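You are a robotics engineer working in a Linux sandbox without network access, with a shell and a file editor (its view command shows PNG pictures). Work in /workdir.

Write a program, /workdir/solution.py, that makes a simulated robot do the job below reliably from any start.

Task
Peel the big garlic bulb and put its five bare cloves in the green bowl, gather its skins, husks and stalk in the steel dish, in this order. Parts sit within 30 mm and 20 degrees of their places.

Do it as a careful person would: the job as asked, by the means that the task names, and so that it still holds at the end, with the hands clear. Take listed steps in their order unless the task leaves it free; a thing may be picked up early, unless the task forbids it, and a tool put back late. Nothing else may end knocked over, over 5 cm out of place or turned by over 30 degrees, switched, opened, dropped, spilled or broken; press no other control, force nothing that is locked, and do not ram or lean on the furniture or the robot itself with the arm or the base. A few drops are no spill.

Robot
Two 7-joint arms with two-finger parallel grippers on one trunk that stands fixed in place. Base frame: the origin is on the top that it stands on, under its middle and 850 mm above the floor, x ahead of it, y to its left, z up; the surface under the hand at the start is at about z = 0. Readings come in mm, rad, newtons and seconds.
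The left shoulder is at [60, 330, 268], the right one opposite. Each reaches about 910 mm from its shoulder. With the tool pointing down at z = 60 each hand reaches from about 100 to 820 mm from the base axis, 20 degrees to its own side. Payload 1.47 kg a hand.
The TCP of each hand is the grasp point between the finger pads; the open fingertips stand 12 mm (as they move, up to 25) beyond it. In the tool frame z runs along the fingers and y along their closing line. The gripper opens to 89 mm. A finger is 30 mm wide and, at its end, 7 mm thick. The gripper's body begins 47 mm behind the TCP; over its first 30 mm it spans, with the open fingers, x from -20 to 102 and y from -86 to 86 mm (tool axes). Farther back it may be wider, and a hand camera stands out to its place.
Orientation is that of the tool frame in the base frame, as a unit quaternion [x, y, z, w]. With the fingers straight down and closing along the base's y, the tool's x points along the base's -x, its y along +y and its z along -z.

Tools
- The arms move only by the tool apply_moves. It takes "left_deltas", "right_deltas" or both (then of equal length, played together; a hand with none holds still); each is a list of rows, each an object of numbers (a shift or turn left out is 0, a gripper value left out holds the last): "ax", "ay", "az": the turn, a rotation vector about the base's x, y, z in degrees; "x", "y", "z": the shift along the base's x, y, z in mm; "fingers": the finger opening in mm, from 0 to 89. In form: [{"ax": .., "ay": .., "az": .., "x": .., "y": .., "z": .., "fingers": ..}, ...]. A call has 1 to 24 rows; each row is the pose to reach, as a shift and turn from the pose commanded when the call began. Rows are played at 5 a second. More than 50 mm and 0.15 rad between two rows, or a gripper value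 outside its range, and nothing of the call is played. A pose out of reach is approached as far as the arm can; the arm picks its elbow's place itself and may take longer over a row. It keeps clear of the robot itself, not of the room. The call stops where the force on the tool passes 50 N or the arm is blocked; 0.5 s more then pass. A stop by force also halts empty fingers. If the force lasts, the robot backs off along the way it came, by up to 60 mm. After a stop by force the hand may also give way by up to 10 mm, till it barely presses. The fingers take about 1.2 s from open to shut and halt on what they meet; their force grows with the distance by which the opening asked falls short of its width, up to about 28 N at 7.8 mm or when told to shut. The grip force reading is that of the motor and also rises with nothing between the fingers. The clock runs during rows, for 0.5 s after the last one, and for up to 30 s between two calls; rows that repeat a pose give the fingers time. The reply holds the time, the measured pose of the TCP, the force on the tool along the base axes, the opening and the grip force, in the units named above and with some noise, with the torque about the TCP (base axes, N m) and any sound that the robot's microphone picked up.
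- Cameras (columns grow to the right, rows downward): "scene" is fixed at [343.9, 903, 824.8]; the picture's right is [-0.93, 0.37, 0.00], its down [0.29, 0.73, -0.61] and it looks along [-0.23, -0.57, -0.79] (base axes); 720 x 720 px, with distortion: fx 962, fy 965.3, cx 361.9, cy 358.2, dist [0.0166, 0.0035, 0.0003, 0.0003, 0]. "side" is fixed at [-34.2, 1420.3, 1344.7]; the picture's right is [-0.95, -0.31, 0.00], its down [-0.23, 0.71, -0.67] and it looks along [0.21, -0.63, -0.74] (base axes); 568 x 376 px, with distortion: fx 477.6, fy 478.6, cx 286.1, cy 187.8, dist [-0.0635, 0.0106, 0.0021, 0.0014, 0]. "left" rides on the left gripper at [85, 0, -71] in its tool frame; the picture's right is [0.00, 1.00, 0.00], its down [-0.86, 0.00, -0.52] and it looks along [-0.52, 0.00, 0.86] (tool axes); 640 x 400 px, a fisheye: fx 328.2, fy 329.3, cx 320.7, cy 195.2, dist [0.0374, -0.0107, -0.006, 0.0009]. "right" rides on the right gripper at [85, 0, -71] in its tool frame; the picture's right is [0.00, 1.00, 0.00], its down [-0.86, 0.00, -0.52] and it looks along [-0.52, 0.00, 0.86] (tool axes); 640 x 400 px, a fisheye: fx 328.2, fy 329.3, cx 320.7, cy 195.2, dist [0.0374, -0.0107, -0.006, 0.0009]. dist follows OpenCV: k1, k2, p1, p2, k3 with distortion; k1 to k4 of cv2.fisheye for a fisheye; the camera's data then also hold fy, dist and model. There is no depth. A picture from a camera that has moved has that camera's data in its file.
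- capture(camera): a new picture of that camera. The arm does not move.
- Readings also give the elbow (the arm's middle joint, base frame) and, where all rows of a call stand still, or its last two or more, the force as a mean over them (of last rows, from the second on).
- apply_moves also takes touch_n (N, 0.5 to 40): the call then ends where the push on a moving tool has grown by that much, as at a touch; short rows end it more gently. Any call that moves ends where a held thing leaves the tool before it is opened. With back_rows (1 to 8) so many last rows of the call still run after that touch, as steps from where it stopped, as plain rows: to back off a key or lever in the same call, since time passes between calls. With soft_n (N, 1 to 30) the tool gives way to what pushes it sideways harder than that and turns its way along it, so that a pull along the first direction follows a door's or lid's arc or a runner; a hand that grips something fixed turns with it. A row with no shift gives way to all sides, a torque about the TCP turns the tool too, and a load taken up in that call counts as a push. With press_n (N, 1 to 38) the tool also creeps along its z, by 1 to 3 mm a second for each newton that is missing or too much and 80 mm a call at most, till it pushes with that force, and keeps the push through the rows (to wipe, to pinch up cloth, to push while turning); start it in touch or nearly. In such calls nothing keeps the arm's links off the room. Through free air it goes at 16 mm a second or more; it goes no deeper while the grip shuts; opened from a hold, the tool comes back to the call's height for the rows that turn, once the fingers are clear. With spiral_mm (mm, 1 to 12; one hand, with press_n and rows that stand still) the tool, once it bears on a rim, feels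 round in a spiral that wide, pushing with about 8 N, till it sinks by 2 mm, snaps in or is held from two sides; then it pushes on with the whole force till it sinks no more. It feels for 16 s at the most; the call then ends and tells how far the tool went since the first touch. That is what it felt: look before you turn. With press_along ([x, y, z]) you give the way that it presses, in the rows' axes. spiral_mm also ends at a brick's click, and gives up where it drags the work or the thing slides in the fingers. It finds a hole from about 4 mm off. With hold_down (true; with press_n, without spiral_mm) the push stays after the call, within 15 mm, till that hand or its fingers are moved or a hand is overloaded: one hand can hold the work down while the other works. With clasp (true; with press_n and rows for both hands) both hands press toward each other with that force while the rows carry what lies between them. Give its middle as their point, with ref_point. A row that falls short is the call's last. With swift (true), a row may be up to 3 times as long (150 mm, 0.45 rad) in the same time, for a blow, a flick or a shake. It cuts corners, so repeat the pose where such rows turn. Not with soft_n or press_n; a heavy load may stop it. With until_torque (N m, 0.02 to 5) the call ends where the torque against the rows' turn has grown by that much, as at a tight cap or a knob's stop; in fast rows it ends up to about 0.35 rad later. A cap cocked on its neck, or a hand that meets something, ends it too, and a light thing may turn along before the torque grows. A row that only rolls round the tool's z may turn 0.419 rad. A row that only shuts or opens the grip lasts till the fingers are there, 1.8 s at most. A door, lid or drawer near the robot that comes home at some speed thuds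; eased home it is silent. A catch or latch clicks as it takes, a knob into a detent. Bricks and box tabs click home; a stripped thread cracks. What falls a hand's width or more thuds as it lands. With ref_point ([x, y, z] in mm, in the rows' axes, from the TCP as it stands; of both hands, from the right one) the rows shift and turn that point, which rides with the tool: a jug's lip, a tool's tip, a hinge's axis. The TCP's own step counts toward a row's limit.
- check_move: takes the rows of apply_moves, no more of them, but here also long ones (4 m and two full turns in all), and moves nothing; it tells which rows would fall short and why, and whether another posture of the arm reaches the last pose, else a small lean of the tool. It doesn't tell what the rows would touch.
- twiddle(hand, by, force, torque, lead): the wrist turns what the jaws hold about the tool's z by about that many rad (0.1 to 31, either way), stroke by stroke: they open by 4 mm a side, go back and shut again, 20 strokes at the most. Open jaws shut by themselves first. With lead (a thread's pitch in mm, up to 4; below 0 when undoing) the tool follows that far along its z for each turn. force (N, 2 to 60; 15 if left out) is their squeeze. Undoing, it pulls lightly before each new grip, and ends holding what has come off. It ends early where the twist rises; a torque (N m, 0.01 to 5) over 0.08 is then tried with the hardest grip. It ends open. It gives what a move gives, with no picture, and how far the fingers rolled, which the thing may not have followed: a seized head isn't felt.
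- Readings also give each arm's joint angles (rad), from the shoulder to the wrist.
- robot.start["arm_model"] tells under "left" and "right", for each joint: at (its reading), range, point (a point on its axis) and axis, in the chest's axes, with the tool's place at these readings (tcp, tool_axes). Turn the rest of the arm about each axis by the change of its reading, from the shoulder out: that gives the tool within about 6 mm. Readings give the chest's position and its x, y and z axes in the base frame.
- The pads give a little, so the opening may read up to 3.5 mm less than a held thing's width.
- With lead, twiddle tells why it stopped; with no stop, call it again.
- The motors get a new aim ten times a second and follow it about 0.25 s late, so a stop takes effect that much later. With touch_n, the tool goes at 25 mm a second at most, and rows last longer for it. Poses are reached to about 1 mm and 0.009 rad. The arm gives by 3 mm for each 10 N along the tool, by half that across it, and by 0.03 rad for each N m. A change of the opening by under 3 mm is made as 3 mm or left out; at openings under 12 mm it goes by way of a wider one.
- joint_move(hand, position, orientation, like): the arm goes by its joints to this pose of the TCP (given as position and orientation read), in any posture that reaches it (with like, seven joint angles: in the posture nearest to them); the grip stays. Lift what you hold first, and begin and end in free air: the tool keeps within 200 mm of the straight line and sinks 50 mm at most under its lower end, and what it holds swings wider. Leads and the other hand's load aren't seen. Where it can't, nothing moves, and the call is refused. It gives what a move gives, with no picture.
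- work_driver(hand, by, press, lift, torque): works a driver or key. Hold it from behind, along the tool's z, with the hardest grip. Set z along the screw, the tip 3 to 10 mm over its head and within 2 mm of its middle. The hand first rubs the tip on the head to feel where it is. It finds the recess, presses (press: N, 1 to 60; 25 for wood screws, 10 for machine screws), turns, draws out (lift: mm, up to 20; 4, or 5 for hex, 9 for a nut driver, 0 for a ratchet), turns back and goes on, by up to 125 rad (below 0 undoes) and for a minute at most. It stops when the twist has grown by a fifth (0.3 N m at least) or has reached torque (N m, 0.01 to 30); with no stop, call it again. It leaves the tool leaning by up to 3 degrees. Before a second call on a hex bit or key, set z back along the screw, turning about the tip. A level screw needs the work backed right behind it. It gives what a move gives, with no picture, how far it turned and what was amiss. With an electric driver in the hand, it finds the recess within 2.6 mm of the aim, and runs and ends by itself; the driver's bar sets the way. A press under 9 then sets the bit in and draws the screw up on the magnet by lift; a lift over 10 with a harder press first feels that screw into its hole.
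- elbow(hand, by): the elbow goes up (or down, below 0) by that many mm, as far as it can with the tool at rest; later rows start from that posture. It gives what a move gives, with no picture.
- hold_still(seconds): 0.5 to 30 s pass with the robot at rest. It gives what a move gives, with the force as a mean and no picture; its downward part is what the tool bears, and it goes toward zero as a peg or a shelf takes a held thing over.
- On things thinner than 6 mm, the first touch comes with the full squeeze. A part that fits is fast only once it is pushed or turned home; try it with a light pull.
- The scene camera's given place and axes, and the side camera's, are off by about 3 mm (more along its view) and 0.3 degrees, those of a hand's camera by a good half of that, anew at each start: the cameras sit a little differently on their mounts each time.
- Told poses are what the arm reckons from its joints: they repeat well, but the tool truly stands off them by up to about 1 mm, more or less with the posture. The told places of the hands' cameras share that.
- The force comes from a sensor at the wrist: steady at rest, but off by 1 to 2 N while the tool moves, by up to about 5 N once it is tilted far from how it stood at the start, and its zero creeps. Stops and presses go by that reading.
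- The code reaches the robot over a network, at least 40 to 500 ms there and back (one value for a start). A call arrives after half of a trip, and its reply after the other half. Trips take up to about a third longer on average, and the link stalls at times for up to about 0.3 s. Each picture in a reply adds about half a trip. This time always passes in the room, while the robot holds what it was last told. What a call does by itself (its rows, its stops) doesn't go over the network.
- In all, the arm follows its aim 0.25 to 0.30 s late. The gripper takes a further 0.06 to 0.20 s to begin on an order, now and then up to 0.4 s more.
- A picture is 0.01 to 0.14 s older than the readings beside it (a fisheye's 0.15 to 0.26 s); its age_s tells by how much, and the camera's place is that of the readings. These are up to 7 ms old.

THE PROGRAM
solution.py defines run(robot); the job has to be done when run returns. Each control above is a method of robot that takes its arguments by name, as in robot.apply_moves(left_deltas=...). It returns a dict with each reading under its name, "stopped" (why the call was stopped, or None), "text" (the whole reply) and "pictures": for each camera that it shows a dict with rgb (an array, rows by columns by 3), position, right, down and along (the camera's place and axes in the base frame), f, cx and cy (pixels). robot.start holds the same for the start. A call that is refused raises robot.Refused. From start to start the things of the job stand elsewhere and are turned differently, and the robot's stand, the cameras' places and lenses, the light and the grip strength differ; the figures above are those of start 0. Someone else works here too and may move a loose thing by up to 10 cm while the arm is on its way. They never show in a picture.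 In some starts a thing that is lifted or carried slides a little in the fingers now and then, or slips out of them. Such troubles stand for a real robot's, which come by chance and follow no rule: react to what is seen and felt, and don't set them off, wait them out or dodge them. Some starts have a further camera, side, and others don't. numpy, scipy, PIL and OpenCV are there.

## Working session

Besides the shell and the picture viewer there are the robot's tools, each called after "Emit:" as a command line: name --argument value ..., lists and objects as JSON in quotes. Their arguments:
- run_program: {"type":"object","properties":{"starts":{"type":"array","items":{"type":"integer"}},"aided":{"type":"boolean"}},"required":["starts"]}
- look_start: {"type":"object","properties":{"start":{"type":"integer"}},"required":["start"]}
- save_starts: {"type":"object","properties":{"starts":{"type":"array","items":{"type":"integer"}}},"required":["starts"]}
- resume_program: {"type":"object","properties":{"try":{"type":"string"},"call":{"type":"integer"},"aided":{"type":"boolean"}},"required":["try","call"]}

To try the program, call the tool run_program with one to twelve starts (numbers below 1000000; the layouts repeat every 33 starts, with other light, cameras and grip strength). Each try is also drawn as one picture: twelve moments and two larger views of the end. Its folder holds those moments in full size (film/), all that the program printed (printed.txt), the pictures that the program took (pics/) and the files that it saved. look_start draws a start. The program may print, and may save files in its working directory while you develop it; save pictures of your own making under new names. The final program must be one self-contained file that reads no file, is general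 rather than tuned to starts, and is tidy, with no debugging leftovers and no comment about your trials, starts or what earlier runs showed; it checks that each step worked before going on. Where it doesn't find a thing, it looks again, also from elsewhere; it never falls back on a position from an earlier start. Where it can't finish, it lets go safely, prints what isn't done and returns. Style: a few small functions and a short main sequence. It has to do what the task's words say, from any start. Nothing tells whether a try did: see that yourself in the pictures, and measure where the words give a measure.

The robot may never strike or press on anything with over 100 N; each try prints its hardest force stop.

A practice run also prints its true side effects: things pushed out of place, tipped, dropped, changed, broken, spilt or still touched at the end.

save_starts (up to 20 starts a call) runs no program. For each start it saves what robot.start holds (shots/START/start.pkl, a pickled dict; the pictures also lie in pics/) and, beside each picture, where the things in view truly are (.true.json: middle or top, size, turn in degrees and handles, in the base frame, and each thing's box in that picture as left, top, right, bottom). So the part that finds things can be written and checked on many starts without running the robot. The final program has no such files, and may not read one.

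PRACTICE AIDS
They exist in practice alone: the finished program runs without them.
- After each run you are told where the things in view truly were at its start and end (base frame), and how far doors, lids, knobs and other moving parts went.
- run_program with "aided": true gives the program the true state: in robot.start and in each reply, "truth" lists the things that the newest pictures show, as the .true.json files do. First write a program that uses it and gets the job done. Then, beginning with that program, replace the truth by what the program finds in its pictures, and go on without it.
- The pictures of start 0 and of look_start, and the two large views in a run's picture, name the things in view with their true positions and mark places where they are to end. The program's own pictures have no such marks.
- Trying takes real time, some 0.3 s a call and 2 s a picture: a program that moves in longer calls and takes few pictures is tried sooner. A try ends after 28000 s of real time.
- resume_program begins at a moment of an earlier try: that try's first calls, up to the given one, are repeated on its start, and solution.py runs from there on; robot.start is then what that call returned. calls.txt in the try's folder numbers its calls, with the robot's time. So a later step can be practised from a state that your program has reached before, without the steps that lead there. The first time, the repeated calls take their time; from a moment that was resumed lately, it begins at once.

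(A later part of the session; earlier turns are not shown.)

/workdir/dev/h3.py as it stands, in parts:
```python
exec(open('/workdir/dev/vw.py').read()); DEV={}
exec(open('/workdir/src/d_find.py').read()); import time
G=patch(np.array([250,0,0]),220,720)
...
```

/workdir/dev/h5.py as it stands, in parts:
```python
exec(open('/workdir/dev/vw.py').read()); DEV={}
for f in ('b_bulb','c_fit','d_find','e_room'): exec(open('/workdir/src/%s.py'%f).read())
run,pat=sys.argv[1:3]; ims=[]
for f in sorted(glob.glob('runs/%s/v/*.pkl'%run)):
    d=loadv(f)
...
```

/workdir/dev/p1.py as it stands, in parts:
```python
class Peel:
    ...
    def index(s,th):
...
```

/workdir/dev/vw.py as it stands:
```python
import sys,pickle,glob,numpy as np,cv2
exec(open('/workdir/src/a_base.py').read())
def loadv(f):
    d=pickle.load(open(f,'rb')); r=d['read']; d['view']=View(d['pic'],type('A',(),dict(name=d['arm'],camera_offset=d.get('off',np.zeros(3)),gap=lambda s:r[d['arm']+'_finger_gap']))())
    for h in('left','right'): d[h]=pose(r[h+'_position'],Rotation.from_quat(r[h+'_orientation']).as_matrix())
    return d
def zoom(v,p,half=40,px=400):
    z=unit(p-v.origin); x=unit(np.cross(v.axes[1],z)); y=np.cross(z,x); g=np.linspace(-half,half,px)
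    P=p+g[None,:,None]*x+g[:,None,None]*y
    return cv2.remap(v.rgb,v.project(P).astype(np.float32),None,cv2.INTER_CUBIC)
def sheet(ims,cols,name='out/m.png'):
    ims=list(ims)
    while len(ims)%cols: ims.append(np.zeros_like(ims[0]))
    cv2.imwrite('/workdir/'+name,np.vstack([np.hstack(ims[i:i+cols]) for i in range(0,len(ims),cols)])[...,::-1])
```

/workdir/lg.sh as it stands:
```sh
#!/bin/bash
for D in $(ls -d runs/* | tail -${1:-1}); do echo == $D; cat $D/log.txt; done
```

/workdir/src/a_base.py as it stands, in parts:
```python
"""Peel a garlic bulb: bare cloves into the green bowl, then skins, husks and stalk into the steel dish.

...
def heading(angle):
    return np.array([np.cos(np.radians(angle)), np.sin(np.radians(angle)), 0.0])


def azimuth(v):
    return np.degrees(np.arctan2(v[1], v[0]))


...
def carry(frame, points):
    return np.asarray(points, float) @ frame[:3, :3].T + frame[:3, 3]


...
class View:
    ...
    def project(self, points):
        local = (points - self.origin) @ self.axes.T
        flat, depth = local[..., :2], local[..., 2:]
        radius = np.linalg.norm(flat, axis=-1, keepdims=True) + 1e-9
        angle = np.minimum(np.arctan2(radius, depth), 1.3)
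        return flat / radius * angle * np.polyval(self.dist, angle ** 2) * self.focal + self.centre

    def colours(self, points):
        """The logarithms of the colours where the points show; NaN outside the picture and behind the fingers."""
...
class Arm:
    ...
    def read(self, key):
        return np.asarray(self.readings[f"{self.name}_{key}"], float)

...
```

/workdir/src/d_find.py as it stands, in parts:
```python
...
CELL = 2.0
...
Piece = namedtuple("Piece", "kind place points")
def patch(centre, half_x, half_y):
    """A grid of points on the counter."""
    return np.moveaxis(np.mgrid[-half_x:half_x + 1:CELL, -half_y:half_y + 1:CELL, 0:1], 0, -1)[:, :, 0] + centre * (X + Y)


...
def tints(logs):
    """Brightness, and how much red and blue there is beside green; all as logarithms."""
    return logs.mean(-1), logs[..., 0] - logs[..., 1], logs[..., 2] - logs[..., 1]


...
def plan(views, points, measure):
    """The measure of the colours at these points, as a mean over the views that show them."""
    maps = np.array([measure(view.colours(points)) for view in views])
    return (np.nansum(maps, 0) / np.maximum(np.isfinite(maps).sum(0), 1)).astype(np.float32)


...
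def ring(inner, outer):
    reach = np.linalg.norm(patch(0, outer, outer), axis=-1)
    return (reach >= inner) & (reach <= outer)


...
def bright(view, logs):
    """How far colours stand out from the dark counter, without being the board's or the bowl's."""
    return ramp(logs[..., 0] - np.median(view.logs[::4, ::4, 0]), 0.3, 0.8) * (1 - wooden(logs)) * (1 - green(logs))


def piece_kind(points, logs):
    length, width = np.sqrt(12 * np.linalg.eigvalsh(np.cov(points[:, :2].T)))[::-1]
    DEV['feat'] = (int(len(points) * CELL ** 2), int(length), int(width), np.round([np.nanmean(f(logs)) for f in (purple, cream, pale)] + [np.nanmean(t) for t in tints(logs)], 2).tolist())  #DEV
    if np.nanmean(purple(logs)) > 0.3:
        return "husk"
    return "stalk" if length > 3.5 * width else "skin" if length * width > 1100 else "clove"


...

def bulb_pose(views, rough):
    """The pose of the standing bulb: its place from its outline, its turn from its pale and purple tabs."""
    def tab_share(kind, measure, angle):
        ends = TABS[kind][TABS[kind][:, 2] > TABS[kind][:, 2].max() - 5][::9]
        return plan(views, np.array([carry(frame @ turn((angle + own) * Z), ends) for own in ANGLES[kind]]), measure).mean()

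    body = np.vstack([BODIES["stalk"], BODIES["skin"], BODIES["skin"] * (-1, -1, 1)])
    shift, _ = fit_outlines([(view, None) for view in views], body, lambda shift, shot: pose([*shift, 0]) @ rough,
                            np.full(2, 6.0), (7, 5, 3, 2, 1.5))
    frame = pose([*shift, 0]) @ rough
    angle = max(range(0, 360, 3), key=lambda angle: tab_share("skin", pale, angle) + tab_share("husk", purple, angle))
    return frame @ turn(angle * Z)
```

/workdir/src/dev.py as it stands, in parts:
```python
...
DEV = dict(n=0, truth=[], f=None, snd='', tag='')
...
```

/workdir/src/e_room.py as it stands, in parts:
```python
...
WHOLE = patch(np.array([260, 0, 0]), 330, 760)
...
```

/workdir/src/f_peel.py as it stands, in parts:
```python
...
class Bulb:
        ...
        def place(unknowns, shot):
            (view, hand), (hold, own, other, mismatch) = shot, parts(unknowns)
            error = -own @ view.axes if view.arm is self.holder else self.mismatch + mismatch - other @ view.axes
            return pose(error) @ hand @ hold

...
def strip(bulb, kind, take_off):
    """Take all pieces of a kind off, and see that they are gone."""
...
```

```bash
cd /workdir; ./lg.sh 2 | grep -v '   fit' | cut -c1-200
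```

```text
== runs/082_start24
search {'bulb': [230.0, 104.0], 'bowl': [296.0, 292.0], 'dish': [228.0, -170.0]}
foreign [('skin', [26.0, -5.0])]
bulb [230.2, 104.9] 87.0 true ([230.0, 105.0, 52.0], 88.0)
regrip 61.4 [349.7, 139.9, -7.7] 10.47
skin 0  | g18.7 O2.1 D2.1snap, snap False <pop, pop><snap, snap>
skin 0  | g18.7 O1.1 D2.7 D4.9 False 
skin 0  | g18.7 O-0.1 O0.1 True <pop>
   lay skin [400.0, -480.0] 20.0 True 46.9 153.1
skin 180  | g18.5pop O-0.0 O-0.1 True <pop>
   lay skin [310.0, -480.0] 20.0 True 48.5 186.7
inspect skin [(0, 0.99), (180, 0.81)] []
husk 162  | g8.9pop O0.1 O0.2 True <pop>
   lay husk [370.0, -410.0] 20.0 True 30.5 227.0
husk 90  | g8.9pop O-0.3 O-0.2 True <pop>
   lay husk [400.0, -340.0] 12.69 True 29.4 255.9
husk 18  | g8.9pop O0.0 O0.0 True <pop>
   lay husk [360.0, -280.0] 18.25 True 28.5 282.6
husk 306  | g8.9pop O-0.0 O0.1 True <pop>
   lay husk [400.0, -220.0] 13.57 True 29.1 317.4
husk 234  | g8.9pop O0.1 O0.2 True <pop>
   lay husk [400.0, -90.0] 14.34 True 30.6 355.9
inspect husk [(162, 0.0), (90, 0.0), (18, 0.0), (306, 0.0), (234, 0.0)] []
regrip 397.1 [349.6, 149.4, -7.5] 20.0
clove 18 at [340. -60.] gap 15 touch 0.8 1.7 4.1 -1.1pop <pop> 437.8
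clove 90 at [400. -20.] gap 16 touch -0.2 1.9 -0.9pop <pop> 454.7
clove 162 at [340.   0.] gap 11 touch -0.1 1.3 3.3 -1.5pop <pop> 474.0
clove 234 at [400.  40.] gap 12 touch -0.2 1.4 3.9 -1.2pop <pop> 492.8
clove 306 at [340.  60.] gap 13 touch -0.4 1.6 -1.4pop <pop> 507.7
inspect clove [(18, 0.0), (90, 0.0), (162, 0.0), (234, 0.0), (306, 0.0)] []
stalk 35 at [400. 120.] gap 7 touch 0.3
  look 46 clove [340.0, -60.0] clove [3, 1] (356, 20, 17) (clove 6); clove [58, 132] (220, 15, 14) (clove 31)
pick clove left open 39 clear 9 z 27.4 gap 24.7 -> 24.7 
   put clove True 9.16 [308.7, 288.2, 63.2] 588.4
  look 50 clove [400.0, -20.0] stalk [-1, 111] (500, 57, 10) (stalk 24); clove [3, -1] (324, 21, 16) (clove 2)
pick clove left open 39 clear 12 z 26.4 gap 24.0 -> 24.0 
   put clove True 9.3 [310.7, 288.7, 62.1] 624.3
  look 54 clove [340.0, 0.0] clove [2, -1] (408, 21, 19) (clove 4)
pick clove left open 41 clear 16 z 26.8 gap 24.7 -> 24.7 
   put clove True 9.16 [310.6, 288.4, 62.5] 660.8
  look 58 clove [400.0, 40.0] clove [-1, -3] (372, 20, 18) (clove 4)
pick clove left open 41 clear 11 z 26.4 gap 23.5 -> 23.5 
   put clove True 9.4 [310.6, 288.6, 62.4] 696.0
  look 62 clove [340.0, 60.0] clove [-1, -3] (376, 20, 18) (clove 7)
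pick clove left open 40 clear 11 z 26.6 gap 25.7 -> 25.7 
   put clove True 8.97 [308.4, 288.3, 62.6] 729.3
  look 68 clove [398.0, 72.0] 
stock [('skin', [400.0, -480.0]), ('skin', [310.0, -480.0]), ('husk', [370.0, -410.0]), ('husk', [400.0, -340.0]), ('husk', [360.0, -280.0]), ('husk', [400.0, -220.0]), ('husk', [400.0, -90.0]), ('sta
  look 74 skin [400.0, -480.0] skin [6, 3] (1632, 45, 36) ( skin 4)
pick skin right open 67 clear 11 z 27.3 gap 45.1 -> 45.1 
   put skin True 20.0 [235.7, -162.8, 62.9] 803.4
  look 78 skin [310.0, -480.0] skin [4, 10] (1600, 46, 34) ( skin 5)
  SHORT right 822.5 7.98 [322.6, -474.5, 32.5] [-0.5, 0.2, 0.0, 2.4, -0.0, 1.0, 1.6]
  STOP right 823.5 stopped in row 3 (right hand): the held thing left the tool; the commanded pose is now the
pick skin right open 75 clear 20 z 32.5 gap 36.0 -> 11.3 
   put skin False 11.77 [192.9, -142.3, 102.3] 839.0
  look 82 husk [370.0, -410.0] husk [11, -1] (592, 25, 23) ( husk 12)
  STOP right 860.6 stopped in row 4 (right hand): the held thing left the tool; the commanded pose is now the
pick husk right open 46 clear 20 z 26.3 gap 24.0 -> 0.0 
  look 84 husk [400.0, -340.0] husk [-31, 51] (564, 26, 21) ( husk 15); husk [-24, -69] (564, 25, 21) ( husk 14); husk [13, 1] (552, 25, 20) ( husk 14)
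  STOP right 877.1 stopped in row 3 (right hand): the held thing left the tool; the commanded pose is now the
pick husk right open 44 clear 15 z 26.5 gap 25.7 -> 0.0 
  look 86 husk [360.0, -280.0] husk [9, -9] (532, 27, 19) ( husk 15); husk [51, 54] (492, 26, 18) ( husk 15)
  STOP right 898.1 stopped in row 3 (right hand): the held thing left the tool; the commanded pose is now the
pick husk right open 46 clear 15 z 27.3 gap 26.4 -> 0.0 
  look 88 husk [400.0, -220.0] husk [-26, -62] (584, 27, 20) ( husk 15); husk [11, -7] (508, 27, 18) ( husk 15)
pick husk right open 46 clear 15 z 26.7 gap 29.5 -> 29.5 
   put husk True 12.0 [244.3, -141.7, 52.5] 933.5
  look 92 husk [400.0, -90.0] husk [6, 9] (608, 26, 24) ( husk 11)
pick husk right open 50 clear 20 z 26.8 gap 28.1 -> 28.1 
   put husk True 15.62 [221.5, -192.5, 63.1] 973.3
  look 96 husk [381.0, -411.0] husk [-6, 2] (580, 25, 22) ( husk 13); husk [-8, 126] (544, 24, 21) ( husk 17)
pick husk right open 48 clear 15 z 26.8 gap 28.8 -> 28.8 
joint_move refused right [267.8, -215.8, 200.0] [-0.4, -0.2, -0.9] [288.9, -109.4, 200.0] it found no way there; nothing moved
   put husk True 15.71 [267.7, -216.1, 42.9] 1013.2
  look 100 husk [413.0, -339.0] husk [-7, -2] (528, 25, 19) ( husk 14)
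  STOP right 1035.5 stopped in row 2 (right hand): the force on the tool passed its limit at 50 N (the reading
pick husk right open 45 clear 20 z 26.7 gap 26.4 -> 19.2 
  STOP right 1036.7 stopped in row 3 (right hand): the held thing left the tool; the commanded pose is now the
   put husk False 20.0 [216.2, -128.0, 102.7] 1050.2
  look 104 husk [369.0, -289.0] husk [2, 12] (752, 46, 23) ( husk 8)
pick husk right open 60 clear 18 z 26.8 gap 28.8 -> 28.8 
   put husk True 16.94 [174.5, -172.2, 42.9] 1088.4
  look 108 husk [407.0, -348.0] husk [-4, -4] (740, 45, 22) ( husk 7)
pick husk right open 58 clear 17 z 26.7 gap 28.8 -> 28.8 
   put husk True 15.35 [249.1, -158.3, 58.6] 1126.3
  look 112 stalk [400.0, 120.0] stalk [-1, -4] (928, 90, 10) (stalk 1)
pick stalk right open 42 clear 20 z 26.5 gap 9.6 -> 9.6 
   put stalk True 12.58 [260.8, -172.8, 52.6] 1165.5
stock [('skin', [305.0, -469.0])] {'clove': 5, 'skin': 2, 'husk': 6, 'stalk': 1}
  look 120 skin [305.0, -469.0] skin [1, 1] (1616, 50, 31) ( skin 5)
  SHORT right 1202.0 6.42 [314.6, -472.9, 34.4] [-0.5, 0.1, -0.0, 2.5, 0.0, 1.0, 1.3]
  STOP right 1203.0 stopped in row 2 (right hand): the force on the tool passed its limit at 50 N (the reading
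pick skin right open 79 clear 20 z 34.4 gap 35.5 -> 15.1 
   put skin False 11.58 [193.0, -140.3, 102.4] 1218.0
  look 128 skin [291.0, -466.0] skin [1, 2] (1596, 51, 29) ( skin 7)
stock [('skin', [292.0, -464.0])] {'clove': 5, 'skin': 3, 'husk': 6, 'stalk': 1}
  look 130 skin [292.0, -464.0] skin [0, 0] (1604, 51, 29) ( skin 7)
  STOP right 1263.2 stopped in row 1 (right hand): the held thing left the tool; the commanded pose is now the
pick skin right open 77 clear 20 z 32.5 gap 8.9 -> 0.0 
  look 134 skin [292.0, -464.0] 
  look 136 skin [256.0, -440.0] skin [0, 0] (1616, 51, 30) ( skin 7)
pick skin right open 73 clear 20 z 33.5 gap 40.3 -> 40.3 
   put skin True 10.38 [244.6, -142.9, 54.5] 1319.4
stock [] {'clove': 5, 'skin': 4, 'husk': 6, 'stalk': 1}
DONE 1345.1 elbow -83.1
== runs/082_start9
search {'bulb': [234.0, -10.0], 'bowl': [220.0, -210.0], 'dish': [256.0, 212.0]}
foreign []
bulb [230.0, -10.8] -75.0 true ([229.0, -11.0, 52.0], -78.0)
regrip 55.8 [360.5, -150.0, -7.8] 20.0
skin 0  | g18.5 O0.2 O0.2 True <pop>
   lay skin [400.0, 480.0] 20.0 True 50.3 121.8
skin 180  | g18.5pop O-0.2 O0.2 True <pop>
   lay skin [310.0, 480.0] 12.65 True 49.2 157.1
inspect skin [(0, 0.89), (180, 0.65)] []
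husk 162  | g8.8 O2.1 D1.4 D4.3 D5.1 D6.3 False <pop>
husk 162  | g8.8 O-0.1 O-0.1 True 
   lay husk [370.0, 410.0] 20.0 True 31.2 218.6
husk 90  | g8.8 O2.9 | g8.8pop O0.3 O0.2 True <pop>
   lay husk [400.0, 340.0] 12.69 True 30.9 255.7
husk 18  | g8.8pop O-0.0 O0.1 True <pop>
   lay husk [400.0, 160.0] 12.51 True 31.3 293.8
husk 306  | g8.8 O2.2 | g8.8pop O-0.2 O-0.0 True <pop>
   lay husk [400.0, 90.0] 11.58 True 30.6 338.8
husk 234  | g8.8 O2.6 | g8.8pop O0.0 O0.1 True <pop>
   lay husk [340.0, 50.0] 20.0 True 30.6 381.9
inspect husk [(162, 0.0), (90, 0.0), (18, 0.0), (306, 0.0), (234, 0.0)] []
regrip 424.9 [358.6, -149.7, -7.9] 20.0
clove 18 at [390.  10.] gap 11 touch -0.3 2.1 5.6 -0.4pop <pop> 468.9
clove 90 at [350. -40.] gap 14 touch 0.3 0.0 0.0 0.1 0.1 2.8 5.5 9.0 11.9 <pop> 491.6
clove 162 at [400. -70.] gap 20 touch 0.5 2.0 3.7 6.0 -0.8pop <pop> 510.4
clove 234 at [ 340. -100.] gap 14 touch 0.5 1.7 4.1 3.1pop <pop> 530.0
clove 306 at [ 400. -130.] gap 13 touch 2.6 1.8 -1.2pop <pop> 549.5
inspect clove [(18, 0.0), (90, 0.04), (162, 0.0), (234, 1.0), (234, 1.0), (234, 0.76), (306, 0.96), (306, 0.82), (306, 0.81)] [234, 306]
clove 234 at [ 350. -170.] gap 14 touch -2.9  615.0
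clove 306 at [ 370. -180.] gap 14 touch -2.4 2.2 6.2 8.7 10.0 10.4 10.5 8.9 8.8  642.0
inspect clove [(18, 0.02), (90, 0.0), (162, 0.01), (234, 0.0), (306, 0.01)] []
stalk -34 at [ 400. -260.] gap 17 touch -2.9
  look 53 clove [390.0, 10.0] clove [3, 0] (420, 21, 20) (clove 4); husk [22, 82] (540, 25, 21) ( husk 14)
pick clove right open 42 clear 13 z 27.2 gap 22.9 -> 22.9 
   put clove True 9.36 [228.4, -202.0, 62.6] 731.1
  look 57 clove [350.0, -40.0] clove [0, 1] (436, 21, 20) (clove 5)
pick clove right open 44 clear 13 z 26.7 gap 24.4 -> 24.4 
   put clove True 9.04 [228.5, -201.6, 62.2] 768.2
  look 61 clove [400.0, -70.0] clove [0, 3] (376, 21, 17) (clove 5)
pick clove right open 39 clear 13 z 26.8 gap 25.6 -> 25.6 
   put clove True 8.9 [228.3, -202.0, 63.0] 804.5
  look 67 clove [340.0, -100.0] husk [6, 137] (176, 20, 10) ( husk 15); stalk [57, -121] (340, 38, 10) (stalk 31)
  look 69 clove [400.0, -130.0] stalk [-2, -108] (612, 70, 10) (stalk 14); clove [2, -6] (400, 20, 19) (clove 6)
pick clove right open 41 clear 17 z 26.5 gap 23.9 -> 23.9 
   put clove True 9.14 [228.7, -201.8, 63.0] 856.9
  look 73 clove [370.0, -180.0] clove [-13, -2] (340, 19, 17) (clove 5)
pick clove right open 40 clear 17 z 27.0 gap 25.6 -> 25.6 
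   put clove True 8.83 [228.4, -201.6, 62.6] 895.0
  look 83 skin [131.0, 27.0] 
stock [('skin', [400.0, 480.0]), ('skin', [310.0, 480.0]), ('husk', [370.0, 410.0]), ('husk', [400.0, 340.0]), ('husk', [400.0, 160.0]), ('husk', [400.0, 90.0]), ('husk', [340.0, 50.0]), ('stalk', [40
  look 85 skin [400.0, 480.0] skin [1, 7] (1624, 45, 36) ( skin 5)
pick skin left open 73 clear 15 z 26.4 gap 52.7 -> 52.7 
   put skin True 20.0 [263.3, 204.6, 62.5] 974.3
  look 89 skin [310.0, 480.0] skin [-6, 6] (1612, 46, 35) ( skin 6)
  SHORT left 993.9 7.67 [313.4, 492.4, 32.7] [-0.5, 0.2, -0.0, 2.4, 0.0, 1.0, -1.6]
  STOP left 995.0 stopped in row 3 (left hand): the held thing left the tool; the commanded pose is now the 
pick skin left open 75 clear 20 z 32.7 gap 36.3 -> 9.7 
   put skin False 18.02 [288.0, 245.5, 102.6] 1012.0
  look 93 husk [370.0, 410.0] husk [10, 4] (564, 25, 22) ( husk 11)
pick husk left open 47 clear 12 z 26.6 gap 28.8 -> 28.8 
   put husk True 11.24 [293.5, 186.8, 42.4] 1053.2
  look 97 husk [400.0, 340.0] clove [-106, 129] (944, 38, 25) ( skin 12); husk [10, 0] (556, 24, 22) ( husk 11)
  STOP left 1072.2 stopped in row 1 (left hand): the force on the tool passed its limit at 50 N (the readings
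  STOP left 1073.5 stopped in row 4 (left hand): the held thing left the tool; the commanded pose is now the 
pick husk left open 45 clear 17 z 26.6 gap 24.4 -> 0.0 
  look 99 husk [400.0, 160.0] husk [7, -4] (500, 24, 20) ( husk 11)
  STOP left 1093.4 stopped in row 3 (left hand): the force on the tool passed its limit at 50 N (the readings
pick husk left open 45 clear 10 z 26.9 gap 25.6 -> 0.0 
  look 101 husk [400.0, 90.0] husk [8, 2] (532, 24, 22) ( husk 10)
pick husk left open 47 clear 12 z 26.7 gap 30.0 -> 30.0 
   put husk True 17.74 [232.5, 222.4, 64.3] 1134.8
  look 105 husk [340.0, 50.0] husk [5, -8] (472, 24, 19) ( husk 10)
  STOP left 1154.1 stopped in row 3 (left hand): the held thing left the tool; the commanded pose is now the 
pick husk left open 43 clear 20 z 26.5 gap 26.5 -> 0.0 
  look 107 husk [410.0, 340.0] husk [-1, -1] (588, 25, 22) ( husk 10)
pick husk left open 48 clear 18 z 27.2 gap 29.6 -> 29.6 
   put husk True 19.84 [203.8, 176.0, 42.6] 1195.1
  look 113 husk [407.0, 156.0] 
  look 115 husk [345.0, 42.0] husk [0, 5] (476, 25, 18) ( husk 11)
pick husk left open 46 clear 16 z 27.1 gap 30.0 -> 30.0 
   put husk True 20.0 [260.8, 204.7, 62.6] 1251.1
  look 119 husk [334.0, 93.0] husk [-2, 0] (232, 18, 13) ( husk 14)
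  STOP left 1270.9 stopped in row 3 (left hand): the held thing left the tool; the commanded pose is now the 
pick husk left open 36 clear 13 z 26.8 gap 25.6 -> 0.0 
  look 121 husk [332.0, 92.0] husk [7, -1] (316, 20, 15) ( husk 13)
  STOP left 1289.6 stopped in row 3 (left hand): the held thing left the tool; the commanded pose is now the 
pick husk left open 39 clear 20 z 27.1 gap 23.9 -> 0.0 
  look 123 husk [339.0, 91.0] husk [1, 2] (352, 23, 15) ( husk 14)
  STOP left 1308.1 stopped in row 4 (left hand): the held thing left the tool; the commanded pose is now the 
pick husk left open 40 clear 20 z 26.8 gap 25.2 -> 0.0 
  look 125 husk [340.0, 93.0] husk [2, 2] (352, 23, 15) ( husk 14)
  STOP left 1326.0 stopped in row 2 (left hand): the force on the tool passed its limit at 50 N (the readings
pick husk left open 43 clear 20 z 27.0 gap 26.5 -> 0.0 
  STOP left 1327.2 stopped in row 3 (left hand): the held thing left the tool; the commanded pose is now the 
  look 127 husk [342.0, 95.0] husk [3, 1] (404, 24, 16) ( husk 13)
  STOP left 1345.4 stopped in row 4 (left hand): the held thing left the tool; the commanded pose is now the 
pick husk left open 38 clear 20 z 27.0 gap 24.8 -> 0.0 
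  look 129 husk [345.0, 96.0] husk [1, 2] (380, 23, 16) ( husk 14)
  STOP left 1362.9 stopped in row 2 (left hand): the force on the tool passed its limit at 50 N (the readings
pick husk left open 40 clear 20 z 26.9 gap 26.0 -> 0.0 
  STOP left 1364.0 stopped in row 3 (left hand): the held thing left the tool; the commanded pose is now the 
  look 131 stalk [401.0, -269.0] stalk [-4, 18] (840, 91, 10) (stalk 2)
pick stalk left open 36 clear 13 z 27.0 gap 9.7 -> 9.7 
   put stalk True 10.74 [259.2, 267.7, 52.4] 1401.4
  look 137 stalk [397.0, -221.0] 
  look 145 skin [131.0, 29.0] 
  look 149 stalk [160.0, 331.0] clove [127, 132] (468, 26, 17) ( skin 21)
stock [('skin', [299.0, 478.0]), ('husk', [345.0, 98.0])] {'clove': 5, 'skin': 2, 'husk': 4, 'stalk': 1}
  look 151 skin [299.0, 478.0] skin [0, 3] (1588, 50, 31) ( skin 7)
  SHORT left 1498.0 7.0 [309.2, 487.4, 34.0] [-0.5, 0.1, -0.1, 2.5, 0.0, 1.0, -1.3]
  STOP left 1499.2 stopped in row 3 (left hand): the held thing left the tool; the commanded pose is now the 
pick skin left open 80 clear 20 z 34.0 gap 35.7 -> 0.0 
  look 153 skin [299.0, 481.0] skin [-4, -3] (1552, 50, 30) ( skin 8)
  STOP left 1520.3 stopped in row 1 (left hand): the force on the tool passed its limit at 50 N (the readings
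pick skin left open 78 clear 20 z 33.6 gap 44.7 -> 44.7 
   put skin True 14.15 [266.9, 191.0, 47.4] 1540.2
  look 157 husk [345.0, 98.0] husk [3, 2] (452, 25, 17) ( husk 14)
  STOP left 1560.5 stopped in row 4 (left hand): the held thing left the tool; the commanded pose is now the 
pick husk left open 40 clear 20 z 26.8 gap 23.5 -> 0.0 
  look 159 husk [348.0, 100.0] husk [3, 1] (448, 26, 16) ( husk 15)
  STOP left 1579.3 stopped in row 3 (left hand): the held thing left the tool; the commanded pose is now the 
pick husk left open 44 clear 14 z 27.1 gap 25.6 -> 0.0 
  look 161 husk [351.0, 101.0] husk [3, 3] (440, 25, 16) ( husk 12)
  STOP left 1600.6 stopped in row 3 (left hand): the force on the tool passed its limit at 50 N (the readings
pick husk left open 43 clear 20 z 27.1 gap 26.9 -> 0.0 
  look 163 husk [354.0, 104.0] husk [11, -2] (496, 26, 18) ( husk 15)
pick husk left open 48 clear 2 z 27.2 gap 30.0 -> 30.0 
   put husk True 12.4 [246.8, 180.0, 52.8] 1637.5
  look 173 clove [119.0, 171.0] 
  look 175 skin [291.0, 476.0] skin [-1, 1] (1616, 51, 31) ( skin 8)
stock [('skin', [290.0, 477.0])] {'clove': 5, 'skin': 3, 'husk': 5, 'stalk': 1}
  look 177 skin [290.0, 477.0] skin [0, 0] (1636, 51, 32) ( skin 8)
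  SHORT left 1701.7 8.56 [299.5, 482.2, 33.9] [-0.5, 0.1, -0.0, 2.5, 0.0, 1.0, -1.3]
  STOP left 1702.8 stopped in row 3 (left hand): the held thing left the tool; the commanded pose is now the 
pick skin left open 80 clear 20 z 33.9 gap 32.8 -> 0.0 
  look 179 skin [291.0, 477.0] skin [-8, -6] (1528, 50, 30) ( skin 8)
  SHORT left 1724.7 7.73 [292.2, 476.8, 34.5] [-0.7, 0.1, 0.1, 2.5, -0.0, 1.0, 1.8]
  STOP left 1725.8 stopped in row 3 (left hand): the held thing left the tool; the commanded pose is now the 
pick skin left open 78 clear 20 z 34.5 gap 33.2 -> 0.0 
  look 181 skin [283.0, 471.0] skin [-8, -5] (1532, 51, 30) ( skin 9)
pick skin left open 76 clear 20 z 33.2 gap 31.3 -> 31.3 
   put skin True 11.96 [286.2, 245.6, 52.5] 1765.0
  look 191 skin [108.0, 207.0] 
stock [] {'clove': 5, 'skin': 4, 'husk': 5, 'stalk': 1}
DONE 1808.6 elbow -83.2
```

```bash
cd /workdir; cat > dev/h6.py <<'E'
exec(open('/workdir/dev/vw.py').read()); DEV={}
for f in ('b_bulb','c_fit','d_find','e_room'): exec(open('/workdir/src/%s.py'%f).read())
ims=[]
for run,n,c in (('082_start24',82,(375,-410)),('082_start24',104,(369,-285)),('082_start9',119,(334,93)),('082_start9',85,(400,480)),('082_start9',53,(390,10))):
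    ds=[loadv('runs/%s/v/%03d.pkl'%(run,k)) for k in (n-1,n)]; c=np.array([*c,0.]); G=patch(c,60,60); row=[]
    for d in ds:
        g=np.linspace(60,-60,244); P=c+10*Z+g[:,None,None]*X+g[None,:,None]*Y
        row.append(cv2.convertScaleAbs(cv2.remap(d['view'].rgb,d['view'].project(P).astype(np.float32),None,cv2.INTER_CUBIC),alpha=1.5))
    V=[bright(d['view'],d['view'].colours(G+10*Z)) for d in ds]
    row.append(cv2.resize(np.uint8(np.nan_to_num(np.stack([V[0],V[1],V[0]*0],-1))*255)[::-1,::-1],(244,244),interpolation=cv2.INTER_NEAREST)); ims.append(np.vstack(row))
sheet(ims,5)
E
python3 dev/h6.py
```

```text
(no output)
```

View /workdir/out/m.png

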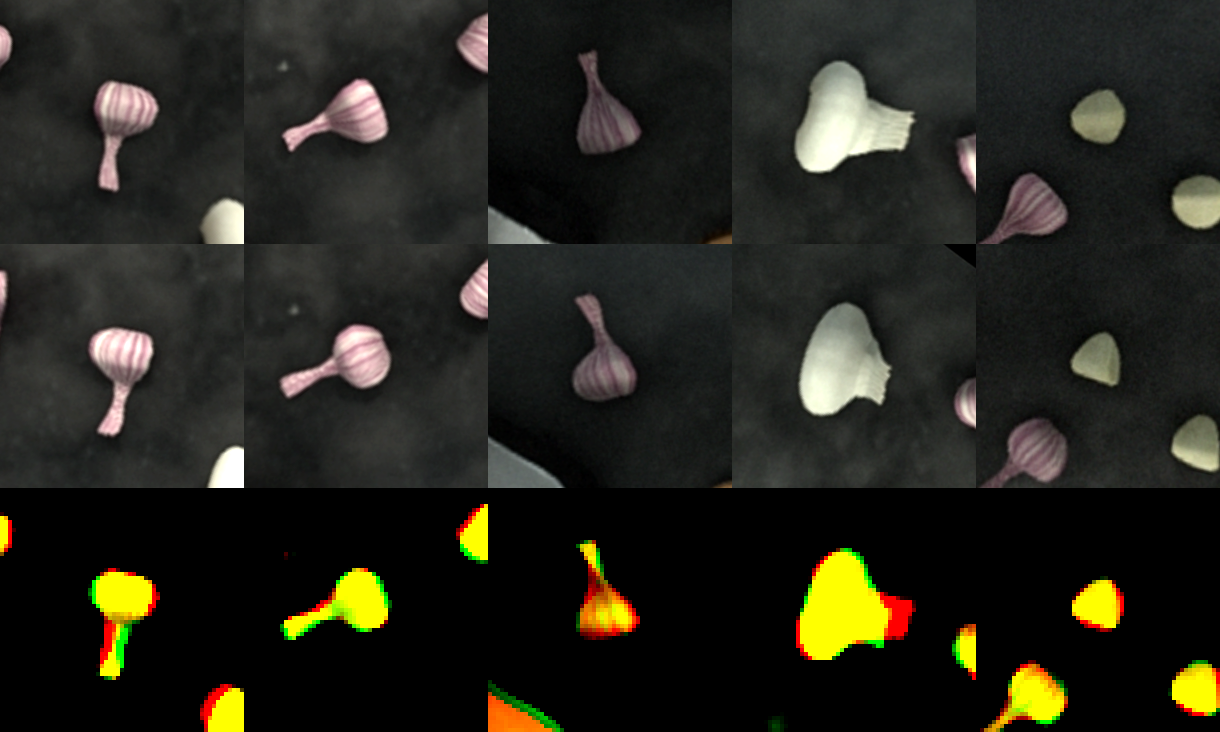

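```bash
cd /workdir; python3 - <<'E'
s=open('/workdir/src/d_find.py').read()
a=s.index('def piece_kind'); b=s.index('def bulb_pose')
s=s[:a]+'''def blobs(mask):
    labels, count = ndimage.label(ndimage.binary_opening(mask, np.ones((2, 2))))
    areas = np.bincount(labels.ravel()) * CELL ** 2
    return [labels == number for number in range(1, count + 1) if 180 < areas[number] < 3200]


def pale_kind(points):
    length, width = np.sqrt(12 * np.linalg.eigvalsh(np.cov(points[:, :2].T)))[::-1]
    DEV['feat'] = [int(len(points) * CELL ** 2), int(length), int(width)]  #DEV
    return "stalk" if length > 3.5 * width else "skin" if length * width > 900 else "clove"


def find_pieces(views, grid):
    """The loose parts of the garlic: purple, or bright in all views and with dark around them in one, unlike glare."""
    votes = np.array([bright(view, view.colours(grid + 10 * Z)) for view in views])
    least = np.nan_to_num(np.fmin.reduce(votes)) * (np.isfinite(votes).sum(0) > 1)
    husks = ndimage.binary_closing(plan(views, grid + 7 * Z, purple) > 0.35, ring(0, 4))
    pieces = [Piece("husk", grid[blob].mean(0), grid[blob]) for blob in blobs(husks)]
    for p in pieces: pale_kind(p.points); DEV.setdefault('feats', {})[tuple(p.place)] = DEV['feat']  #DEV
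    for blob in blobs((least > 0.5) & ~ndimage.binary_dilation(husks, ring(0, 4))):
        distance = ndimage.distance_transform_edt(~blob) * CELL
        around = (distance > 6) & (distance < 12)
        if np.nan_to_num(votes[:, around], nan=1).mean(1).min() < 0.45:
            pieces.append(Piece(pale_kind(grid[blob]), grid[blob].mean(0), grid[blob]))
            DEV.setdefault('feats', {})[tuple(pieces[-1].place)] = DEV['feat'] + [round(float(x), 2) for x in (least[blob].mean(), np.median(least[(distance > 2) & (distance < 6)]), np.nan_to_num(votes[:, around], nan=1).mean(1).min(), plan(views, grid[blob][None] + 10 * Z, cream).mean())]  #DEV
    return pieces


'''+s[b:]
open('/workdir/src/d_find.py','w').write(s)
E
cat > dev/h7.py <<'E'
exec(open('/workdir/dev/vw.py').read()); DEV={}
for f in ('b_bulb','c_fit','d_find','e_room'): exec(open('/workdir/src/%s.py'%f).read())
import itertools,collections
R=collections.defaultdict(list)
for run in sys.argv[1:]:
    fs=sorted(glob.glob('runs/%s/v/*.pkl'%run)); ds=[loadv(f) for f in fs]; i=0
    while i<len(ds):
        tag=ds[i]['tag']; n=4 if tag in('stock','survey') else 2
        if tag not in('stock','survey','piece'): i+=1; continue
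        g=ds[i:i+n]; i+=n; T={tuple(t['centre']):t for d in g for t in d['truth']}.values()
        c=(g[0][g[0]['arm']][:3,3])*(1,1,0); ps=find_pieces([d['view'] for d in g],WHOLE if n==4 else patch(c,140,140))
        for p in ps:
            t=min(T,key=lambda t:np.linalg.norm(t['centre'][:2]-p.place[:2])+99*('garlic' not in t['name'] or 'board' in t['name'])); e=np.linalg.norm(t['centre'][:2]-p.place[:2])
            inv=any(np.linalg.norm(q['centre'][:2]-p.place[:2])<r for q in T for nm,r in (('bowl',76),('steel dish',100)) if q['name']==nm)
            if inv or abs(p.place[1])>520 or not 0<p.place[0]<480 or tag=='survey' and e<30: continue
            R[(n,p.kind,t['name'][-5:].strip() if e<30 else 'FALSE')].append(DEV['feats'][tuple(p.place)]+[e])
for k in sorted(R):
    a=np.array(R[k]); print(k,len(a),' '.join('%g..%g'%(round(lo,2),round(hi,2)) for lo,hi in zip(a.min(0),a.max(0))))
    if k[2]=='FALSE': print('     ',np.round(a[:,:-1],2).tolist()[:8])
E
python3 dev/h7.py 082_start9 082_start24 2>&1 | grep -v Warn | cut -c1-420
```

```text
(2, 'clove', 'FALSE') 3 216..272 15..29 10..14 0.85..0.99 0..0 0..0.05 0..0.67 30.91..162.91
      [[272.0, 29.0, 12.0, 0.92, 0.0, 0.05, 0.41], [248.0, 24.0, 10.0, 0.85, 0.0, 0.03, 0.0], [216.0, 15.0, 14.0, 0.99, 0.0, 0.0, 0.67]]
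(2, 'clove', 'clove') 32 188..460 16..22 11..20 0.91..0.97 0..0 0..0.18 0.71..0.98 2.66..12.23
(2, 'husk', 'husk') 61 220..2612 22..120 10..59 4.05..19.53
(2, 'skin', 'FALSE') 1 1356..1356 48..48 31..31 0.85..0.85 0.24..0.24 0.42..0.42 0..0 79.8..79.8
      [[1356.0, 48.0, 31.0, 0.85, 0.24, 0.42, 0.0]]
(2, 'skin', 'skin') 24 960..1744 38..54 25..38 0.94..0.99 0..0 0..0.11 0.24..0.32 3.55..11.28
(2, 'stalk', 'FALSE') 2 196..348 30..34 7..9 0.85..0.86 0..0 0.01..0.06 0..0 156.53..158.4
      [[348.0, 34.0, 9.0, 0.85, 0.0, 0.06, 0.0], [196.0, 30.0, 7.0, 0.86, 0.0, 0.01, 0.0]]
(2, 'stalk', 'stalk') 11 296..872 37..93 9..11 0.95..0.98 0..0 0..0.25 0.08..0.34 0.51..29.85
(4, 'clove', 'FALSE') 1 408..408 26..26 16..16 0.82..0.82 0..0 0.41..0.41 0..0 79.2..79.2
      [[408.0, 26.0, 16.0, 0.82, 0.0, 0.41, 0.0]]
(4, 'husk', 'husk') 11 936..1296 46..53 24..29 3.11..6.35
(4, 'skin', 'FALSE') 5 1588..2908 53..98 30..40 0.71..0.9 0..0.37 0.15..0.42 0..0 94.95..225.83
      [[1712.0, 56.0, 30.0, 0.72, 0.37, 0.4, 0.0], [1588.0, 53.0, 30.0, 0.71, 0.35, 0.42, 0.0], [2716.0, 98.0, 31.0, 0.71, 0.26, 0.15, 0.0], [2908.0, 72.0, 40.0, 0.88, 0.0, 0.26, 0.0], [2632.0, 70.0, 36.0, 0.9, 0.0, 0.27, 0.0]]
(4, 'skin', 'skin') 8 1544..1964 46..50 29..44 0.97..0.99 0..0 0..0.05 0.22..0.29 2.87..7.43
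(4, 'stalk', 'stalk') 2 700..740 90..92 8..9 0.94..0.96 0..0 0..0 0.18..0.18 0.79..1.97
```

```bash
cd /workdir; python3 - <<'E'
s=open('/workdir/src/d_find.py').read()
a=s.index('def blobs'); b=s.index('def bulb_pose')
s=s[:a]+'''def blobs(mask, seen):
    """The mask's connected parts that have a piece's size and lie wholly in the seen region."""
    labels, count = ndimage.label(ndimage.binary_opening(mask, np.ones((2, 2))))
    areas = np.bincount(labels.ravel()) * CELL ** 2
    cut = labels[~ndimage.binary_erosion(seen, iterations=2)]
    return [labels == number for number in np.setdiff1d(range(1, count + 1), cut) if 200 < areas[number] < 3200]


def pale_kind(views, points):
    """What a pale thing is by its size and colour, or None."""
    length, width = np.sqrt(12 * np.linalg.eigvalsh(np.cov(points[:, :2].T)))[::-1]
    DEV['feat'] = [int(len(points) * CELL ** 2), int(length), int(width), round(float(plan(views, points[None] + 10 * Z, cream).mean()), 2)]  #DEV
    if length > 60 and width < 20:
        return "stalk"
    if plan(views, points[None] + 10 * Z, cream).mean() > 0.4 and width < 26:
        return "clove"
    return "skin" if 35 < length < 65 and width > 20 else None


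def find_pieces(views, grid):
    """The loose parts of the garlic: purple, or bright in all views and with dark around them in one, unlike glare."""
    votes = np.array([bright(view, view.colours(grid + 10 * Z)) for view in views])
    seen, least = np.isfinite(votes).sum(0) > 1, np.nan_to_num(np.fmin.reduce(votes))
    husks = ndimage.binary_closing(plan(views, grid + 7 * Z, purple) > 0.35, ring(0, 4))
    found = [("husk", grid[blob]) for blob in blobs(husks, seen) if blob.sum() * CELL ** 2 > 400]
    for k, p in found: pale_kind(views, p); DEV.setdefault('feats', {})[tuple(p.mean(0))] = DEV['feat']  #DEV
    for blob in blobs((least > 0.5) & ~ndimage.binary_dilation(husks, ring(0, 4)), seen):
        around = abs(ndimage.distance_transform_edt(~blob) * CELL - 9) < 3
        if least[blob].mean() > 0.86 and np.nan_to_num(votes[:, around], nan=1).mean(1).min() < 0.4:
            found.append((pale_kind(views, grid[blob]), grid[blob]))
            DEV.setdefault('feats', {})[tuple(grid[blob].mean(0))] = DEV['feat'] + [round(float(least[blob].mean()), 2)]  #DEV
    return [Piece(kind, points.mean(0), points) for kind, points in found if kind]


'''+s[b:]
open('/workdir/src/d_find.py','w').write(s)
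s=open('/workdir/dev/h7.py').read()
s=s.replace("            R[(n,","            if p.kind=='husk' and not 650<len(p.points)*4<1400: print(run,i,n,p.place,DEV['feats'][tuple(p.place)])\n            R[(n,")
open('/workdir/dev/h7.py','w').write(s)
E
python3 dev/h7.py 082_start9 082_start24 2>&1 | grep -v Warn | cut -c1-300
```

```text
082_start9 101 2 [361.45222052  71.39770291   0.        ] [2612, 120, 59, 0.0]
082_start9 105 2 [341.05901639  62.04964871   0.        ] [1708, 75, 41, 0.0]
082_start9 113 2 [342.69910913  69.84209354   0.        ] [1796, 87, 36, 0.0]
082_start9 115 2 [340.8197065   72.77798742   0.        ] [1908, 87, 39, 0.0]
(2, 'clove', 'clove') 27 272..460 20..22 12..20 0.75..0.98 0.91..0.97 2.66..8.01
(2, 'husk', 'husk') 42 844..2612 45..120 23..59 0..0 4.05..18.44
(2, 'skin', 'skin') 19 1516..1744 45..54 29..38 0.24..0.32 0.94..0.99 3.55..8.64
(2, 'stalk', 'stalk') 5 752..872 90..93 9..10 0.08..0.3 0.96..0.98 0.51..2.15
(4, 'husk', 'husk') 11 936..1296 46..53 24..29 0..0 3.11..6.35
(4, 'skin', 'skin') 8 1544..1964 46..50 29..44 0.22..0.29 0.97..0.99 2.87..7.43
(4, 'stalk', 'stalk') 2 700..740 90..92 8..9 0.18..0.18 0.94..0.96 0.79..1.97
```

```bash
cd /workdir; cat > dev/h8.py <<'E'
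exec(open('/workdir/dev/vw.py').read()); DEV={}
for f in ('b_bulb','c_fit','d_find','e_room'): exec(open('/workdir/src/%s.py'%f).read())
for run in sorted(glob.glob('runs/080_*')+glob.glob('runs/074_*')+glob.glob('runs/082_*')):
    if run[-2:] in('49','58'): continue
    ds=[d for d in map(loadv,sorted(glob.glob(run+'/v/*.pkl'))[:14]) if d['tag'] in('calskin','cal')]; o=run[5:]
    for own in (0,1):
        C=[];K=[]
        for d in ds:
            e=d['extra']; T=d[e['holder']]@e['hold']; v=d['view']
            if (d['arm']==e['holder'])!=own: continue
            a=azimuth(carry(np.linalg.inv(T),v.origin)); P=np.array([[r*heading(a+b)+z*Z for b in range(-40,41,5)] for r,z in ((28,26),(27.2,29),(24,32))]); C.append(v.colours(carry(T,P)).reshape(-1,3))
            l=v.logs[:200].reshape(-1,3); K.append(np.median(np.array(tints(l)),1))
        t=np.nanmedian(np.array(tints(np.vstack(C))),1); o+=' | skin %s top %s'%(np.round(t,2),np.round(np.median(K,0),2))
    print(o)
E
python3 dev/h8.py 2>&1 | grep -v Warn | cut -c1-300
```

```text
074_start1 | skin [ 4.99 -0.05 -0.05] top [ 3.81 -0.08  0.02] | skin [ 4.83  0.01 -0.09] top [ 3.65 -0.03 -0.02]
074_start14 | skin [ 4.79 -0.04 -0.1 ] top [ 3.65 -0.08 -0.03] | skin [ 4.88 -0.03 -0.07] top [ 3.69 -0.07 -0.  ]
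074_start24 | skin [ 4.96 -0.03 -0.08] top [ 3.69 -0.05 -0.02] | skin [ 5.   0.  -0.1] top [ 3.86 -0.02 -0.04]
074_start9 | skin [ 4.76 -0.03 -0.1 ] top [ 3.78 -0.05 -0.03] | skin [ 4.84 -0.03 -0.11] top [ 3.57 -0.07 -0.03]
080_start35 | skin [ 5.14 -0.03 -0.06] top [ 3.93 -0.05 -0.  ] | skin [ 5.03 -0.04 -0.06] top [ 3.9  -0.06  0.  ]
080_start36 | skin [ 5.11 -0.04 -0.06] top [ 3.81 -0.09  0.01] | skin [ 4.81 -0.06 -0.06] top [ 3.72 -0.1   0.02]
080_start39 | skin [ 5.18 -0.02 -0.07] top [ 3.97 -0.07  0.  ] | skin [ 4.81 -0.02 -0.08] top [ 3.76 -0.06 -0.01]
080_start43 | skin [ 4.97 -0.01 -0.11] top [ 3.63 -0.05 -0.04] | skin [ 4.74 -0.01 -0.08] top [ 3.63 -0.05 -0.  ]
080_start50 | skin [ 4.86  0.03 -0.11] top [ 3.7  -0.01 -0.03] | skin [ 4.92 -0.03 -0.06] top [ 3.62 -0.07  0.01]
080_start52 | skin [ 4.79 -0.02 -0.07] top [ 3.77 -0.07 -0.01] | skin [ 4.83 -0.03 -0.07] top [ 3.67 -0.08 -0.  ]
080_start54 | skin [ 5.14 -0.01 -0.07] top [ 4.04 -0.03 -0.01] | skin [ 4.77 -0.02 -0.12] top [ 3.76 -0.03 -0.07]
080_start56 | skin [ 4.84 -0.02 -0.08] top [ 3.86 -0.06 -0.02] | skin [ 4.95 -0.05 -0.07] top [ 3.67 -0.09  0.01]
080_start63 | skin [ 5.09 -0.02 -0.1 ] top [ 3.98 -0.05 -0.04] | skin [ 4.99  0.02 -0.11] top [ 3.92 -0.   -0.06]
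080_start64 | skin [ 4.68 -0.07 -0.05] top [ 3.7  -0.12  0.01] | skin [ 4.91 -0.01 -0.07] top [ 3.62 -0.06  0.  ]
082_start24 | skin [ 5.21  0.   -0.1 ] top [ 3.98 -0.02 -0.04] | skin [ 4.73 -0.03 -0.08] top [ 3.75 -0.05 -0.02]
082_start9 | skin [ 5.05 -0.02 -0.11] top [ 3.64 -0.08 -0.03] | skin [ 4.58 -0.03 -0.1 ] top [ 3.71 -0.04 -0.04]
```

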